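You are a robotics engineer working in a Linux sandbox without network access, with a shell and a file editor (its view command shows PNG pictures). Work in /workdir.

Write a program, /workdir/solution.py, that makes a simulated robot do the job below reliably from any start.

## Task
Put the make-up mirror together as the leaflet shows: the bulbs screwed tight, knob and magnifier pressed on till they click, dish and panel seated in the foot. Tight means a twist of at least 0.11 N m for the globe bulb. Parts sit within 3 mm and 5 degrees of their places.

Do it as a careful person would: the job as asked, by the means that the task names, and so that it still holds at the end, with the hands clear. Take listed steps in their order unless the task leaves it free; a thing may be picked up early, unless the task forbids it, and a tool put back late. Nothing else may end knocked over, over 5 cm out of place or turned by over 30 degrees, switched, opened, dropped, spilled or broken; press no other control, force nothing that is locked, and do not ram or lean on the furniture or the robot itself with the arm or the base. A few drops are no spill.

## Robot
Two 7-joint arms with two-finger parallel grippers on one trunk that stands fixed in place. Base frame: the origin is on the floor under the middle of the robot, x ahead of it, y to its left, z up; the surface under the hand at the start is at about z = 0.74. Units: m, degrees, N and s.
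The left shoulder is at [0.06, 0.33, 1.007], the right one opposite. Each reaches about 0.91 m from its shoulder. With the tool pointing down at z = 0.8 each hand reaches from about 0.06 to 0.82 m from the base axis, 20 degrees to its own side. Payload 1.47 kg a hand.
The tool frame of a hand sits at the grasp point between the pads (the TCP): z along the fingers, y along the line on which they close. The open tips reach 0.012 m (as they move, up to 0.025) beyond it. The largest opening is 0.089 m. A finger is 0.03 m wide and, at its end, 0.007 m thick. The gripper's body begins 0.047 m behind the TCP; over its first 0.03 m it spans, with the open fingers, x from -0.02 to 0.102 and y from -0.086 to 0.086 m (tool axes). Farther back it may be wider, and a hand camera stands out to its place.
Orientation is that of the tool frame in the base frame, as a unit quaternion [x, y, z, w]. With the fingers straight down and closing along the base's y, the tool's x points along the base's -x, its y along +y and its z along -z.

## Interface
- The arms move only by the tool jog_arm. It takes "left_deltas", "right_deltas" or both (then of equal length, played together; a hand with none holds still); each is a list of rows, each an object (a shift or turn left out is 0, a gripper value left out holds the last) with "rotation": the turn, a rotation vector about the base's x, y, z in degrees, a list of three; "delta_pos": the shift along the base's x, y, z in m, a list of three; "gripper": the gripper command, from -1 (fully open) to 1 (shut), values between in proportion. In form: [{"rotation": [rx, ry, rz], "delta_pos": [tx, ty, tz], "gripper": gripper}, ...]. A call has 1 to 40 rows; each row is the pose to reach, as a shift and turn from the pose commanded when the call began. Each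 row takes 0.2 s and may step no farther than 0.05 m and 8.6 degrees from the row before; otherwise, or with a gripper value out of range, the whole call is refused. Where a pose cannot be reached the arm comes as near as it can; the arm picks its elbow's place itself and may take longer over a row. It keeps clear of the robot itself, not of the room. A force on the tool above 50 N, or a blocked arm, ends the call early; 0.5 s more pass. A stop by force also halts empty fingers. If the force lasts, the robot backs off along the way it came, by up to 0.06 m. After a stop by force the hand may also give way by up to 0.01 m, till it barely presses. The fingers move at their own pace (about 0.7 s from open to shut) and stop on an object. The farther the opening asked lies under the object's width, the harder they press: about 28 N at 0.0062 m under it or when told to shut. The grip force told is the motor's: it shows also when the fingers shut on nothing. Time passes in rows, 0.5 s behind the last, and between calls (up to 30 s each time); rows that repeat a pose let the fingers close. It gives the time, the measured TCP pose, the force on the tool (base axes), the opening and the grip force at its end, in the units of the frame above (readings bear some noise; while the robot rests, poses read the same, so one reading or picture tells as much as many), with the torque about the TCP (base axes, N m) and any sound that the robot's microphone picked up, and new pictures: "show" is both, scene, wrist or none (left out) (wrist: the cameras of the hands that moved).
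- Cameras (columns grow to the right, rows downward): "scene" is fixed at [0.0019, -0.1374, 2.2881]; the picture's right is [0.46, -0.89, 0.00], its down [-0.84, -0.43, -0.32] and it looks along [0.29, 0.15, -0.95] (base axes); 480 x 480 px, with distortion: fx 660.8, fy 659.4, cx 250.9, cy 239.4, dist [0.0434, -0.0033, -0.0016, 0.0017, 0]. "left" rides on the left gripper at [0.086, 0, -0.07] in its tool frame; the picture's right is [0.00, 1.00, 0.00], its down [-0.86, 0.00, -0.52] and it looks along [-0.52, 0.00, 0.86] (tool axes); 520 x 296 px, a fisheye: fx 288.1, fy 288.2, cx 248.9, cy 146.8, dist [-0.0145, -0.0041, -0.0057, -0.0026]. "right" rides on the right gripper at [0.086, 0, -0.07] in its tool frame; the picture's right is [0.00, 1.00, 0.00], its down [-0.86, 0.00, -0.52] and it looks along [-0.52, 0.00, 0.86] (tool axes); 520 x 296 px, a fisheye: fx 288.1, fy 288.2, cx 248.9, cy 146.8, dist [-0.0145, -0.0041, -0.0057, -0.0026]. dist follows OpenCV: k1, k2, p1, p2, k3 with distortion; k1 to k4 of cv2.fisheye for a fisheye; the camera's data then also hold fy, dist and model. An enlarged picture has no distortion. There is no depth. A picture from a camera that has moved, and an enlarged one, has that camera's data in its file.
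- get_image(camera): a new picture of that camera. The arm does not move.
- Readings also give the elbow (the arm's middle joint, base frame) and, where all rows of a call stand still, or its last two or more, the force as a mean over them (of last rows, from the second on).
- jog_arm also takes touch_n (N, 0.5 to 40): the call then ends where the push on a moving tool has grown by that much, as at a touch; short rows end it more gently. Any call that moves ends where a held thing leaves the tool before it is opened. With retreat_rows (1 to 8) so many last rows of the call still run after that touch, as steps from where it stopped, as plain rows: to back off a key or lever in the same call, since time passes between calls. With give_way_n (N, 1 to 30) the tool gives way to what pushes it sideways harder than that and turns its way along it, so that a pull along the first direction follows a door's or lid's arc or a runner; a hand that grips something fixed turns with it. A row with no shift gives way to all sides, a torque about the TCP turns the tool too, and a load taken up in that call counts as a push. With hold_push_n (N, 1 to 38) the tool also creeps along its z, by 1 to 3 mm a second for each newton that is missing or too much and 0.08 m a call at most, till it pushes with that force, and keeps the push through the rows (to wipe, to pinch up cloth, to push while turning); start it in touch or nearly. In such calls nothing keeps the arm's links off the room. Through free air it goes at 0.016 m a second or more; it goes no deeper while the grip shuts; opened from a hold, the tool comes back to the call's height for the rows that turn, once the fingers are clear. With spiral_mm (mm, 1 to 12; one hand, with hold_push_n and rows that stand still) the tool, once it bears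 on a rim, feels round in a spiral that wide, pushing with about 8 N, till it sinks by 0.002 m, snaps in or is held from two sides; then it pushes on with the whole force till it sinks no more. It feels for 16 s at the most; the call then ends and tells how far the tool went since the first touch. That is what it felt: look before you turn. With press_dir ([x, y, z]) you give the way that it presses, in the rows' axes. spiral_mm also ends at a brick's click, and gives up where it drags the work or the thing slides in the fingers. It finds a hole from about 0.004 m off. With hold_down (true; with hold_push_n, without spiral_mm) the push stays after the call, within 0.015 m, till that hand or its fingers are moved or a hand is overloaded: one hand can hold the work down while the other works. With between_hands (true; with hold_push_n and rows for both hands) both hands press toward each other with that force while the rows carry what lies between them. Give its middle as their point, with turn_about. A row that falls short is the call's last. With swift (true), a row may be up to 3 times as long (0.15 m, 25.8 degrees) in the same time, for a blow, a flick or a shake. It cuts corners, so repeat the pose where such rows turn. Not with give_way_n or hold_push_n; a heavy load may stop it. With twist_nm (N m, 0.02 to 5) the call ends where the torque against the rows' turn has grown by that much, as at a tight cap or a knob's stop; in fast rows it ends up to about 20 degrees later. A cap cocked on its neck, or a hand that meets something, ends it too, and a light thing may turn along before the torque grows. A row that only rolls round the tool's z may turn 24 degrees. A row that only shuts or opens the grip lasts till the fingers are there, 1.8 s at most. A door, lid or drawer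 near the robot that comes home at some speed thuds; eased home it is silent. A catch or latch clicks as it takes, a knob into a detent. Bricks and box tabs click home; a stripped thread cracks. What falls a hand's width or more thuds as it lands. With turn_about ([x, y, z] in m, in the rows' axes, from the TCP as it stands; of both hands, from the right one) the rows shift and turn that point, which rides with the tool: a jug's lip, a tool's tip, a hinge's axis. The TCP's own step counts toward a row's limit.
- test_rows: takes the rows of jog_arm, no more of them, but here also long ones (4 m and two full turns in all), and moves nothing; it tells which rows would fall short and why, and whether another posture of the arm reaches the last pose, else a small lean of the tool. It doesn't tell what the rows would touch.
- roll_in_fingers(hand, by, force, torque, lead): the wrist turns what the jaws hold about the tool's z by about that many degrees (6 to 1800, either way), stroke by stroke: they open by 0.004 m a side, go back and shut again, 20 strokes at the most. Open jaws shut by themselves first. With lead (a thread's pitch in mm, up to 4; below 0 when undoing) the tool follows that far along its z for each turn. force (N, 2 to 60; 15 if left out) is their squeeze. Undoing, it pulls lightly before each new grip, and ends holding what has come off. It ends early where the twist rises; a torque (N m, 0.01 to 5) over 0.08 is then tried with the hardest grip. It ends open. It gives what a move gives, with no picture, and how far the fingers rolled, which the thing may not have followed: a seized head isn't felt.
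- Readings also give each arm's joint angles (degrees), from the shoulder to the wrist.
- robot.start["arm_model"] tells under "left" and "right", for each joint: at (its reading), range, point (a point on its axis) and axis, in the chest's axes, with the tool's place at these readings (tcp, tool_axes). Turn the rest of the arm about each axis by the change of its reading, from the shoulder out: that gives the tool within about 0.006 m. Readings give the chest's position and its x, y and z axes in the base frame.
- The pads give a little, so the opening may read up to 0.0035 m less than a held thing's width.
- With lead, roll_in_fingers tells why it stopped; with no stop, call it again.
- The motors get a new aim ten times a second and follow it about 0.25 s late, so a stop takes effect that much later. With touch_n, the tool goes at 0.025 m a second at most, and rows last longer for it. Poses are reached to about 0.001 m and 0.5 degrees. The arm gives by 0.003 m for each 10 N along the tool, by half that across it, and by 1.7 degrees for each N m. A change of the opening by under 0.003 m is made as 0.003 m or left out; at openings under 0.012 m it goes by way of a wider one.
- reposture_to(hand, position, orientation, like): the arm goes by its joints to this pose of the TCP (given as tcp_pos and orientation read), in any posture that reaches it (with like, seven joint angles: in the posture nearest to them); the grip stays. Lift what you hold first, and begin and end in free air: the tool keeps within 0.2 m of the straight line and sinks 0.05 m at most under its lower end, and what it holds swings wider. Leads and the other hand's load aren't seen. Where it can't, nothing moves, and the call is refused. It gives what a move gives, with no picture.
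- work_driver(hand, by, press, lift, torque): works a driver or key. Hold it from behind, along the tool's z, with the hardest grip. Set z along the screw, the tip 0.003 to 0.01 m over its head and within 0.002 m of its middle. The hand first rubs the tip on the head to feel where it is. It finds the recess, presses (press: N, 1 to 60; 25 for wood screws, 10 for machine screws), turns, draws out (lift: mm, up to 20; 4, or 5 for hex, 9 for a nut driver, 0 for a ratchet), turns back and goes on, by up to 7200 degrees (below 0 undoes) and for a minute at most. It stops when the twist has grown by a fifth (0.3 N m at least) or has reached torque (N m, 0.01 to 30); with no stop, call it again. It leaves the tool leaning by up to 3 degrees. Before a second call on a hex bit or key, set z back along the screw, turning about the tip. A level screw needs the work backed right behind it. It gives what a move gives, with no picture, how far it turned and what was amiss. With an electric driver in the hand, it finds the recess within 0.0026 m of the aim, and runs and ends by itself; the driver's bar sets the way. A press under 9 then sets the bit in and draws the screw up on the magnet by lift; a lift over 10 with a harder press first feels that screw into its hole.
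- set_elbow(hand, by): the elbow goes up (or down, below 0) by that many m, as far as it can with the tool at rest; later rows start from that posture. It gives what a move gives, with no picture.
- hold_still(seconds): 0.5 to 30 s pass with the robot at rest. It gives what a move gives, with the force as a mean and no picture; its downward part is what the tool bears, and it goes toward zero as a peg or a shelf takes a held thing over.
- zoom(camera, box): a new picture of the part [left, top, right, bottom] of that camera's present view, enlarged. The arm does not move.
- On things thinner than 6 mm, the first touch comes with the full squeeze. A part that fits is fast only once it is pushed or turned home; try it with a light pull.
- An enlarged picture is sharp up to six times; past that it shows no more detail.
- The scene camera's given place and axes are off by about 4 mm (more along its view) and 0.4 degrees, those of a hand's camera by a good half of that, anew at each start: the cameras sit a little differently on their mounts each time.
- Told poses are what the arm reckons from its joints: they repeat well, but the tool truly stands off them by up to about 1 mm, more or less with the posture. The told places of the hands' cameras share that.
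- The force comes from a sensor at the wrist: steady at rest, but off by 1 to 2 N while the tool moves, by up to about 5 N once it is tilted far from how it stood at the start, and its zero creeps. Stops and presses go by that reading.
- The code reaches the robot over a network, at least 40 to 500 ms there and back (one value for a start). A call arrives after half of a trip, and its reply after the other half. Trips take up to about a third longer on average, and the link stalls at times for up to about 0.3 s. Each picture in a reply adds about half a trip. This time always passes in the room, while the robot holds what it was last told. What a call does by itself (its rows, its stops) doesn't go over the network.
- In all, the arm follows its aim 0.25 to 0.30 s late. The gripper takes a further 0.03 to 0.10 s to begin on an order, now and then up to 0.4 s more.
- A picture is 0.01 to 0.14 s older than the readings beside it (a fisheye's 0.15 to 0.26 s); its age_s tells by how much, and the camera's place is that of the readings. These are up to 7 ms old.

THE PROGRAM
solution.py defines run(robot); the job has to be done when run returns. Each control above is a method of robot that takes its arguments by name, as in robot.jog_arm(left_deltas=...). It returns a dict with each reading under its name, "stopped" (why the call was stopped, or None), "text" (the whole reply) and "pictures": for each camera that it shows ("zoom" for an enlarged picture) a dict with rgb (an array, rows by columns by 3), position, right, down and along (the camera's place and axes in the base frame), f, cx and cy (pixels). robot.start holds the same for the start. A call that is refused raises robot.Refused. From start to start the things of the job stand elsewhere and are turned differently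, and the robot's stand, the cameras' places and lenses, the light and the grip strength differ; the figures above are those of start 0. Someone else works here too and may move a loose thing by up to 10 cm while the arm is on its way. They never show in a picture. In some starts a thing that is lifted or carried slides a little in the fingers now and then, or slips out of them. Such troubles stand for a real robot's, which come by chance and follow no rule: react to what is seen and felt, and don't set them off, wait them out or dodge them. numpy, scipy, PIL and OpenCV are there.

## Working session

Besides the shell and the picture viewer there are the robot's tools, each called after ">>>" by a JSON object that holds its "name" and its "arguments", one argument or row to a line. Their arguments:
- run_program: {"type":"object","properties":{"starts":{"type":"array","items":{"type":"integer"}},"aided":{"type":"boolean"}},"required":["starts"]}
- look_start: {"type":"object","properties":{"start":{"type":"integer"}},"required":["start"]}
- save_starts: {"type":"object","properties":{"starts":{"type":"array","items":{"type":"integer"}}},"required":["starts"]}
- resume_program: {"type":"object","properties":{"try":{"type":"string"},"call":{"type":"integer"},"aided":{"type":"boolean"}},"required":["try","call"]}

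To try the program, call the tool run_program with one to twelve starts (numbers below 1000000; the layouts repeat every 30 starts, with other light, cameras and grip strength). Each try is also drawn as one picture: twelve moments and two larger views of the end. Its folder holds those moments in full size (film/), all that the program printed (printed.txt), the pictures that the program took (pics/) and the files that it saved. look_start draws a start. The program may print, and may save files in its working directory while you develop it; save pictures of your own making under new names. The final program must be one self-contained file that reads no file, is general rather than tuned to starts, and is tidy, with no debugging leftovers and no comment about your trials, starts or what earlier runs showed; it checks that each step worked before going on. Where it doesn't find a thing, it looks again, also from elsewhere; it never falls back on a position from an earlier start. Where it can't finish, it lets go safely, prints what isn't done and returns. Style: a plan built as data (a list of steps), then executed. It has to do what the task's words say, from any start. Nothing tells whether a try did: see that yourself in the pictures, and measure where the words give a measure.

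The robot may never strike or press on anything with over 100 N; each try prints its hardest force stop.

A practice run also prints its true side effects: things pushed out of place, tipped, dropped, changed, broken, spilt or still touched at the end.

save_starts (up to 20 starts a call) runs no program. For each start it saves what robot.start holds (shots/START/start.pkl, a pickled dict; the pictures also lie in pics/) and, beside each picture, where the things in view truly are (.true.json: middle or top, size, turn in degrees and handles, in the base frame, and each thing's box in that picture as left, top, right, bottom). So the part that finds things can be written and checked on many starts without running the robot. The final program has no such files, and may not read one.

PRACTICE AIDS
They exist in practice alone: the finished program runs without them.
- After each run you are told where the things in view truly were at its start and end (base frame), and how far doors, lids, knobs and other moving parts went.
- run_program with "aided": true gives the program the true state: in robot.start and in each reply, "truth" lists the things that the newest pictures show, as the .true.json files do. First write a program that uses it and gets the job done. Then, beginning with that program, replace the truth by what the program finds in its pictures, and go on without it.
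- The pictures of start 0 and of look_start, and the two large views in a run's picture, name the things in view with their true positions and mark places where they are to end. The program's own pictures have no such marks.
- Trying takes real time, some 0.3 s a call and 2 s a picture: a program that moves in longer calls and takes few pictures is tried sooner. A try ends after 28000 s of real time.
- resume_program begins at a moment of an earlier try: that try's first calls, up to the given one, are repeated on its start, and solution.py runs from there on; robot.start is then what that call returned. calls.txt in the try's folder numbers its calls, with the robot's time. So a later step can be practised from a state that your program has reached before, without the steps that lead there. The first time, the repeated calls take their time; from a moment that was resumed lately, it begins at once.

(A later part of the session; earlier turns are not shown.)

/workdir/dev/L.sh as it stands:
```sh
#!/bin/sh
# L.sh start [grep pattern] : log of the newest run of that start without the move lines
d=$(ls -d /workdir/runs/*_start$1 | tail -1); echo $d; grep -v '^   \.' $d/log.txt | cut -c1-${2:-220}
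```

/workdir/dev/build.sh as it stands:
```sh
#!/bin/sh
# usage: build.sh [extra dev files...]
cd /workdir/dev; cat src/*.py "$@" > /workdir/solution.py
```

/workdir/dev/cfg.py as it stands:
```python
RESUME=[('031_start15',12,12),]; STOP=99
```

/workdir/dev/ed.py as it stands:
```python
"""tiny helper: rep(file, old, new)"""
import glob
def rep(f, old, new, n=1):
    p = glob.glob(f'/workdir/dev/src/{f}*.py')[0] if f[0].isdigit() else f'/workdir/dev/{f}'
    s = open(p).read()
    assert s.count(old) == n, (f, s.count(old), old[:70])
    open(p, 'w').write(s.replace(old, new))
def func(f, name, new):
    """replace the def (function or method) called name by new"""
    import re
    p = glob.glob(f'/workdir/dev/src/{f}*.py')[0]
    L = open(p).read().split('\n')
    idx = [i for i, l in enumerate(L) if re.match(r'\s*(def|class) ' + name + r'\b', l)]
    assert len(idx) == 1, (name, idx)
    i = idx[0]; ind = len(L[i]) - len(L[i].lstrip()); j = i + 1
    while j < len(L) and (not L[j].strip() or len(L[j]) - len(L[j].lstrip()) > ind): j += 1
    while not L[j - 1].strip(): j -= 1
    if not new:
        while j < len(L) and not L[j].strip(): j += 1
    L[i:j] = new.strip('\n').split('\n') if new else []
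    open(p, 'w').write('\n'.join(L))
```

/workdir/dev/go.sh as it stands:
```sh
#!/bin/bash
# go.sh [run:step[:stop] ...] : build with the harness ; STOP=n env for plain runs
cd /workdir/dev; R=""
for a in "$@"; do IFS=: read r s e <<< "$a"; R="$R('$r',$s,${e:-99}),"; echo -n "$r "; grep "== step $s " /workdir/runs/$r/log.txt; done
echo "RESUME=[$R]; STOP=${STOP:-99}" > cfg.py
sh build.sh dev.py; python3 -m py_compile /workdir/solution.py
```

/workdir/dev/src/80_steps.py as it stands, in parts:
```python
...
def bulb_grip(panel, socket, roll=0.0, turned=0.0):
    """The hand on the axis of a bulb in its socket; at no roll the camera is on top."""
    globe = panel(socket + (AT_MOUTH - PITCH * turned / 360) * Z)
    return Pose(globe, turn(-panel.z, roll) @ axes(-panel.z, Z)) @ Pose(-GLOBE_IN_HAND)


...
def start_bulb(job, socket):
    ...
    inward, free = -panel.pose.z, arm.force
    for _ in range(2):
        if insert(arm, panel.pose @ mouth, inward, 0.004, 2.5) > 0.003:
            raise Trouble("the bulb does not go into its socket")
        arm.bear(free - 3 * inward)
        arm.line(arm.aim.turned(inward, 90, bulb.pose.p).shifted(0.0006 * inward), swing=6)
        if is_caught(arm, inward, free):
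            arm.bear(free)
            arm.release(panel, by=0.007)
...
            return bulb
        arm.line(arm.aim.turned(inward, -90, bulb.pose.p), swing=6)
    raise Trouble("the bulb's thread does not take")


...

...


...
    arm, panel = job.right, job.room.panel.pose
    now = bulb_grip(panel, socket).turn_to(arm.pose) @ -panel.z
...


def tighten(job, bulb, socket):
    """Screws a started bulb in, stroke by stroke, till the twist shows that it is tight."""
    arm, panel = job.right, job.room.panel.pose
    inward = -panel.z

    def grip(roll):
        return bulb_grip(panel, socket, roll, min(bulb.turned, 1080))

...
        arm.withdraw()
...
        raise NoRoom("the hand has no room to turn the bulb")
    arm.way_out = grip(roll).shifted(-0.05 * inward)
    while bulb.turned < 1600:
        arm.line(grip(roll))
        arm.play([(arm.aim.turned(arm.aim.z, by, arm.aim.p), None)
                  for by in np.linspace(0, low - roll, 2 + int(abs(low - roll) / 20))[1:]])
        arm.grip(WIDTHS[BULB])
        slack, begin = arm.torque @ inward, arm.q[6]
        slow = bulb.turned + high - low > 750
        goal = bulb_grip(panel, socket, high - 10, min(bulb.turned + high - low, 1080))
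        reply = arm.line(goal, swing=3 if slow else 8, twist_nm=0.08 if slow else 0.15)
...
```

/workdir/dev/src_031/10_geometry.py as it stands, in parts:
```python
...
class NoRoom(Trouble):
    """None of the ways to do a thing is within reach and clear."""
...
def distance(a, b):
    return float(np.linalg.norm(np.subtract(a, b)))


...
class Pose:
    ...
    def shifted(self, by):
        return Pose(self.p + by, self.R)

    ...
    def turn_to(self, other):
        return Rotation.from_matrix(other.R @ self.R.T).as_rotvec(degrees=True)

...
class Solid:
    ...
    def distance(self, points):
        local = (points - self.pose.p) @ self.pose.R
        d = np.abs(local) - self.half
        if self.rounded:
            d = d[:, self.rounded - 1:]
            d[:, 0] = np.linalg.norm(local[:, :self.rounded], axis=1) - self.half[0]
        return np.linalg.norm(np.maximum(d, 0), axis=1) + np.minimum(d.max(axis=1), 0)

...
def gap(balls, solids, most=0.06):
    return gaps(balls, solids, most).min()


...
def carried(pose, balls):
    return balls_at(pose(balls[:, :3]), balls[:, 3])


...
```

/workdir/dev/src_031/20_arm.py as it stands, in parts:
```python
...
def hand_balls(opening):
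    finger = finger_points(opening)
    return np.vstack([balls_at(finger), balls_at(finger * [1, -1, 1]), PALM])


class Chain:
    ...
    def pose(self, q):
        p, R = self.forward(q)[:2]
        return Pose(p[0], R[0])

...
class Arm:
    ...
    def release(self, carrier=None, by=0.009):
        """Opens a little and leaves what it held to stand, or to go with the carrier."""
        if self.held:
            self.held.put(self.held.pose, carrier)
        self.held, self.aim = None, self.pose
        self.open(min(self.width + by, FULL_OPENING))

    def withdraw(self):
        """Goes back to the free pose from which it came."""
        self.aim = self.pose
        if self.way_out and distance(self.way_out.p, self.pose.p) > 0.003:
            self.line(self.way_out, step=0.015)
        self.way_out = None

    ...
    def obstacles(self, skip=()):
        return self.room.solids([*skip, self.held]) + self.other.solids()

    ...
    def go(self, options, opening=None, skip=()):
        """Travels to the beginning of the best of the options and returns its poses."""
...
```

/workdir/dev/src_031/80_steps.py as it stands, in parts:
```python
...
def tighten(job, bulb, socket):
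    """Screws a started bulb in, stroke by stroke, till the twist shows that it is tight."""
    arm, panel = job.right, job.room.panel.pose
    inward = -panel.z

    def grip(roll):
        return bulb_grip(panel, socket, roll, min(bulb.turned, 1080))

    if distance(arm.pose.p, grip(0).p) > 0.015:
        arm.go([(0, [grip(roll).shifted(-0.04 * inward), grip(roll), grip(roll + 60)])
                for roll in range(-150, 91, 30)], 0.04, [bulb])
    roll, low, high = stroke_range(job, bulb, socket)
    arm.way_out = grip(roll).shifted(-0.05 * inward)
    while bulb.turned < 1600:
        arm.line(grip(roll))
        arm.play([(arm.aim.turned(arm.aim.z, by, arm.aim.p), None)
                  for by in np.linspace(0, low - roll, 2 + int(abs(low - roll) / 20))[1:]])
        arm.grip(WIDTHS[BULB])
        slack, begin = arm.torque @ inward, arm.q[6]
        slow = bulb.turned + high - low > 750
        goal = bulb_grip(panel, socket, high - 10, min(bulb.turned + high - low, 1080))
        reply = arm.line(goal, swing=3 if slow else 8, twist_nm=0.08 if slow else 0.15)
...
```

```bash
cd /workdir/dev; cp -r src src_031; python3 - <<'EOF'
from ed import *
func('80','stroke_range','''
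def free_rolls(job, bulb, socket):
    """The rolls, in steps of five degrees, at which the hand is clear all the way in."""
    hand, solids = hand_balls(0.04), job.right.obstacles([bulb])
    return {roll for roll in range(0, 360, 5) if all(
        gap(carried(bulb_grip(job.room.panel.pose, socket, roll, turned), hand), solids) > 0.003
        for turned in (0, 1080))}


def stroke_range(job, socket, free):
    """The hand's roll at this socket, and the rolls between which it can turn from there."""
    arm, panel = job.right, job.room.panel.pose
    now = bulb_grip(panel, socket).turn_to(arm.pose) @ -panel.z
    ends = [5 * round(now / 5)] * 2
    for i, way in enumerate((-5, 5)):
        while (ends[i] + way) % 360 in free and abs(
                np.degrees(arm.q[6]) + ends[i] + way - now) < 170:
            ends[i] += way
    low = np.clip(now - 90, ends[0], max(ends[0], ends[1] - 175))
    return now, low, min(ends[1], low + 175)
''')
rep('80','''    if distance(arm.pose.p, grip(0).p) > 0.015:
        arm.go([(0, [grip(roll).shifted(-0.04 * inward), grip(roll), grip(roll + 60)])
                for roll in range(-150, 91, 30)], 0.04, [bulb])
    roll, low, high = stroke_range(job, bulb, socket)
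    arm.way_out = grip(roll).shifted(-0.05 * inward)
''','''    free = free_rolls(job, bulb, socket)
    roll, low, high = stroke_range(job, socket, free)
    if distance(arm.pose.p, grip(0).p) > 0.015 or high - low < 60:
        arm.withdraw()
        arm.go([(300 / span, [grip(first).shifted(-0.04 * inward),
                              *map(grip, np.linspace(first, first + span, 4))])
                for first, span in product(range(-180, 180, 10), (40, 60, 80, 120))
                if free >= {by % 360 for by in range(first, first + span + 1, 5)}], 0.04, [bulb])
        roll, low, high = stroke_range(job, socket, free)
    if high - low < 30:
        raise NoRoom("the hand has no room to turn the bulb")
    arm.way_out = grip(roll).shifted(-0.05 * inward)
''')
rep('80','''            arm.release(panel, by=0.007)
            bulb.turned = 90.0
''','''            arm.release(panel, by=0.007)
            bulb.turned, arm.way_out = 90.0, arm.pose.shifted(-0.05 * inward)
''')
EOF
./go.sh 031_start15:12:12
```

```text
031_start15 == step 12 screw in bulb 6 at call 712 1121s real 1635
```

>>> {"name": "resume_program", "arguments": {
  "try": "031_start15",
  "call": 712
}}

```text
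start 15: the program ran to its end; ended at 1377 s after 190 calls; force stops 0; side effects: vm panel is still touched; picture: runs/032_start15/film.png
truly, at the start (base frame, m): mirror foot middle [0.362, 0.183, 0.762], turned 7.0 degrees; mirror panel middle [0.371, 0.41, 0.782], turned -87.0 degrees; pink ring dish middle [0.379, -0.17, 0.756], turned 3.0 degrees; globe bulb middle [0.323, -0.045, 0.771], turned 93.0 degrees; globe bulb middle [0.385, -0.042, 0.771], turned 93.0 degrees; globe bulb middle [0.447, -0.039, 0.771], turned 93.0 degrees; globe bulb middle [0.331, -0.139, 0.76], turned -86.0 degrees; globe bulb middle [0.388, -0.099, 0.771], turned 93.0 degrees; globe bulb middle [0.389, -0.306, 0.756], turned 31.0 degrees; dimmer knob middle [0.313, -0.173, 0.752], turned 93.0 degrees; round magnifier middle [0.467, -0.146, 0.751], turned 60.0 degrees; mirror leaflet middle [0.697, 0.173, 0.873], turned -89.0 degrees; blue parts tray middle [0.388, -0.114, 0.749], turned -87.0 degrees; foam mirror rest middle [0.385, 0.411, 0.755], turned -87.0 degrees
truly, at the end (base frame, m): mirror foot middle [0.466, 0.164, 0.762], turned -69.0 degrees; mirror panel middle [0.476, 0.168, 0.882], turned -69.0 degrees; pink ring dish middle [0.425, 0.188, 0.78], turned 111.0 degrees; globe bulb middle [0.427, 0.242, 0.896], turned 111.0 degrees; globe bulb middle [0.489, 0.081, 0.976], turned 111.0 degrees; globe bulb middle [0.427, 0.242, 0.976], turned -69.0 degrees; globe bulb middle [0.427, 0.241, 0.816], turned 111.0 degrees; globe bulb middle [0.489, 0.081, 0.896], turned 111.0 degrees; globe bulb middle [0.488, 0.081, 0.816], turned 111.0 degrees; dimmer knob middle [0.451, 0.12, 0.785], turned 144.0 degrees; round magnifier middle [0.467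, -0.146, 0.751], turned 60.0 degrees; blue parts tray middle [0.388, -0.113, 0.749], turned -87.0 degrees; mirror leaflet middle [0.697, 0.173, 0.873], turned -89.0 degrees; foam mirror rest middle [0.384, 0.411, 0.755], turned -87.0 degrees
The mirror is put together.
```

```bash
cd /workdir/runs; grep -H "left the tool" */log.txt | cut -c1-330; ./../dev/L.sh 3 | sed -n '/step 1 /,/step 2 /p' | head -40; ls 031_start3 | grep -v "^[pv][0-9]" ; cat 031_start3/printed.txt | head
```

```text
031_start3/log.txt:   .49 66s l jog [0.4918 0.1320 0.7989] w0.0701 F [0.0 0.1 -0.4] Tz-0.00 j7 -66  stopped in row 1 (left hand): the held thing left the tool; the commanded pose is now the measured one STOP
031_start3/log.txt:!! stand the foot facing the robot: the left hand was stopped: stopped in row 1 (left hand): the held thing left the tool; the commanded pose is now the measured one
== step 1 stand the foot facing the robot at call 32 29s real 53
  look  #37 foot [0.4608 0.1175 0.7750] d [0.8 0.9 -0.0] rot [-0.0 0.0 0.1] m [0.93 0.93] seen [0.95]
  look  #40 foot [0.4608 0.1174 0.7750] d [0.0 -0.1 0.0] rot [-0.0 -0.0 0.0] m [0.87 0.87] seen [0.88]
!! stand the foot facing the robot: the left hand was stopped: stopped in row 1 (left hand): the held thing left the tool; the commanded pose is now the measured one
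  look  #55 foot [0.5165 0.1310 0.7750] d [-1.2 -1.0 0.0] rot [-0.0 -0.0 0.1] m [0.95 0.95] seen [0.95]
  look  #58 foot [0.5163 0.1312 0.7750] d [-0.2 0.2 0.0] rot [0.0 -0.0 -0.0] m [0.93 0.93] seen [0.88]
  look  #70 foot [0.5174 0.1319 0.7750] d [-0.2 -0.1 -0.0] rot [-0.0 -0.0 0.3] m [0.95 0.95] seen [0.85]
== step 2 put the knob on its shaft at call 71 109s real 141
calls.txt
film
film.png
log.txt
pics
printed.txt
solution.py
state0.pkl
state1.pkl
state10.pkl
state11.pkl
state12.pkl
state13.pkl
state14.pkl
state15.pkl
state2.pkl
state3.pkl
state4.pkl
state5.pkl
state6.pkl
state7.pkl
state8.pkl
state9.pkl
stand the foot facing the robot: the left hand was stopped: stopped in row 1 (left hand): the held thing left the tool; the commanded pose is now the measured one
The mirror is put together.
```

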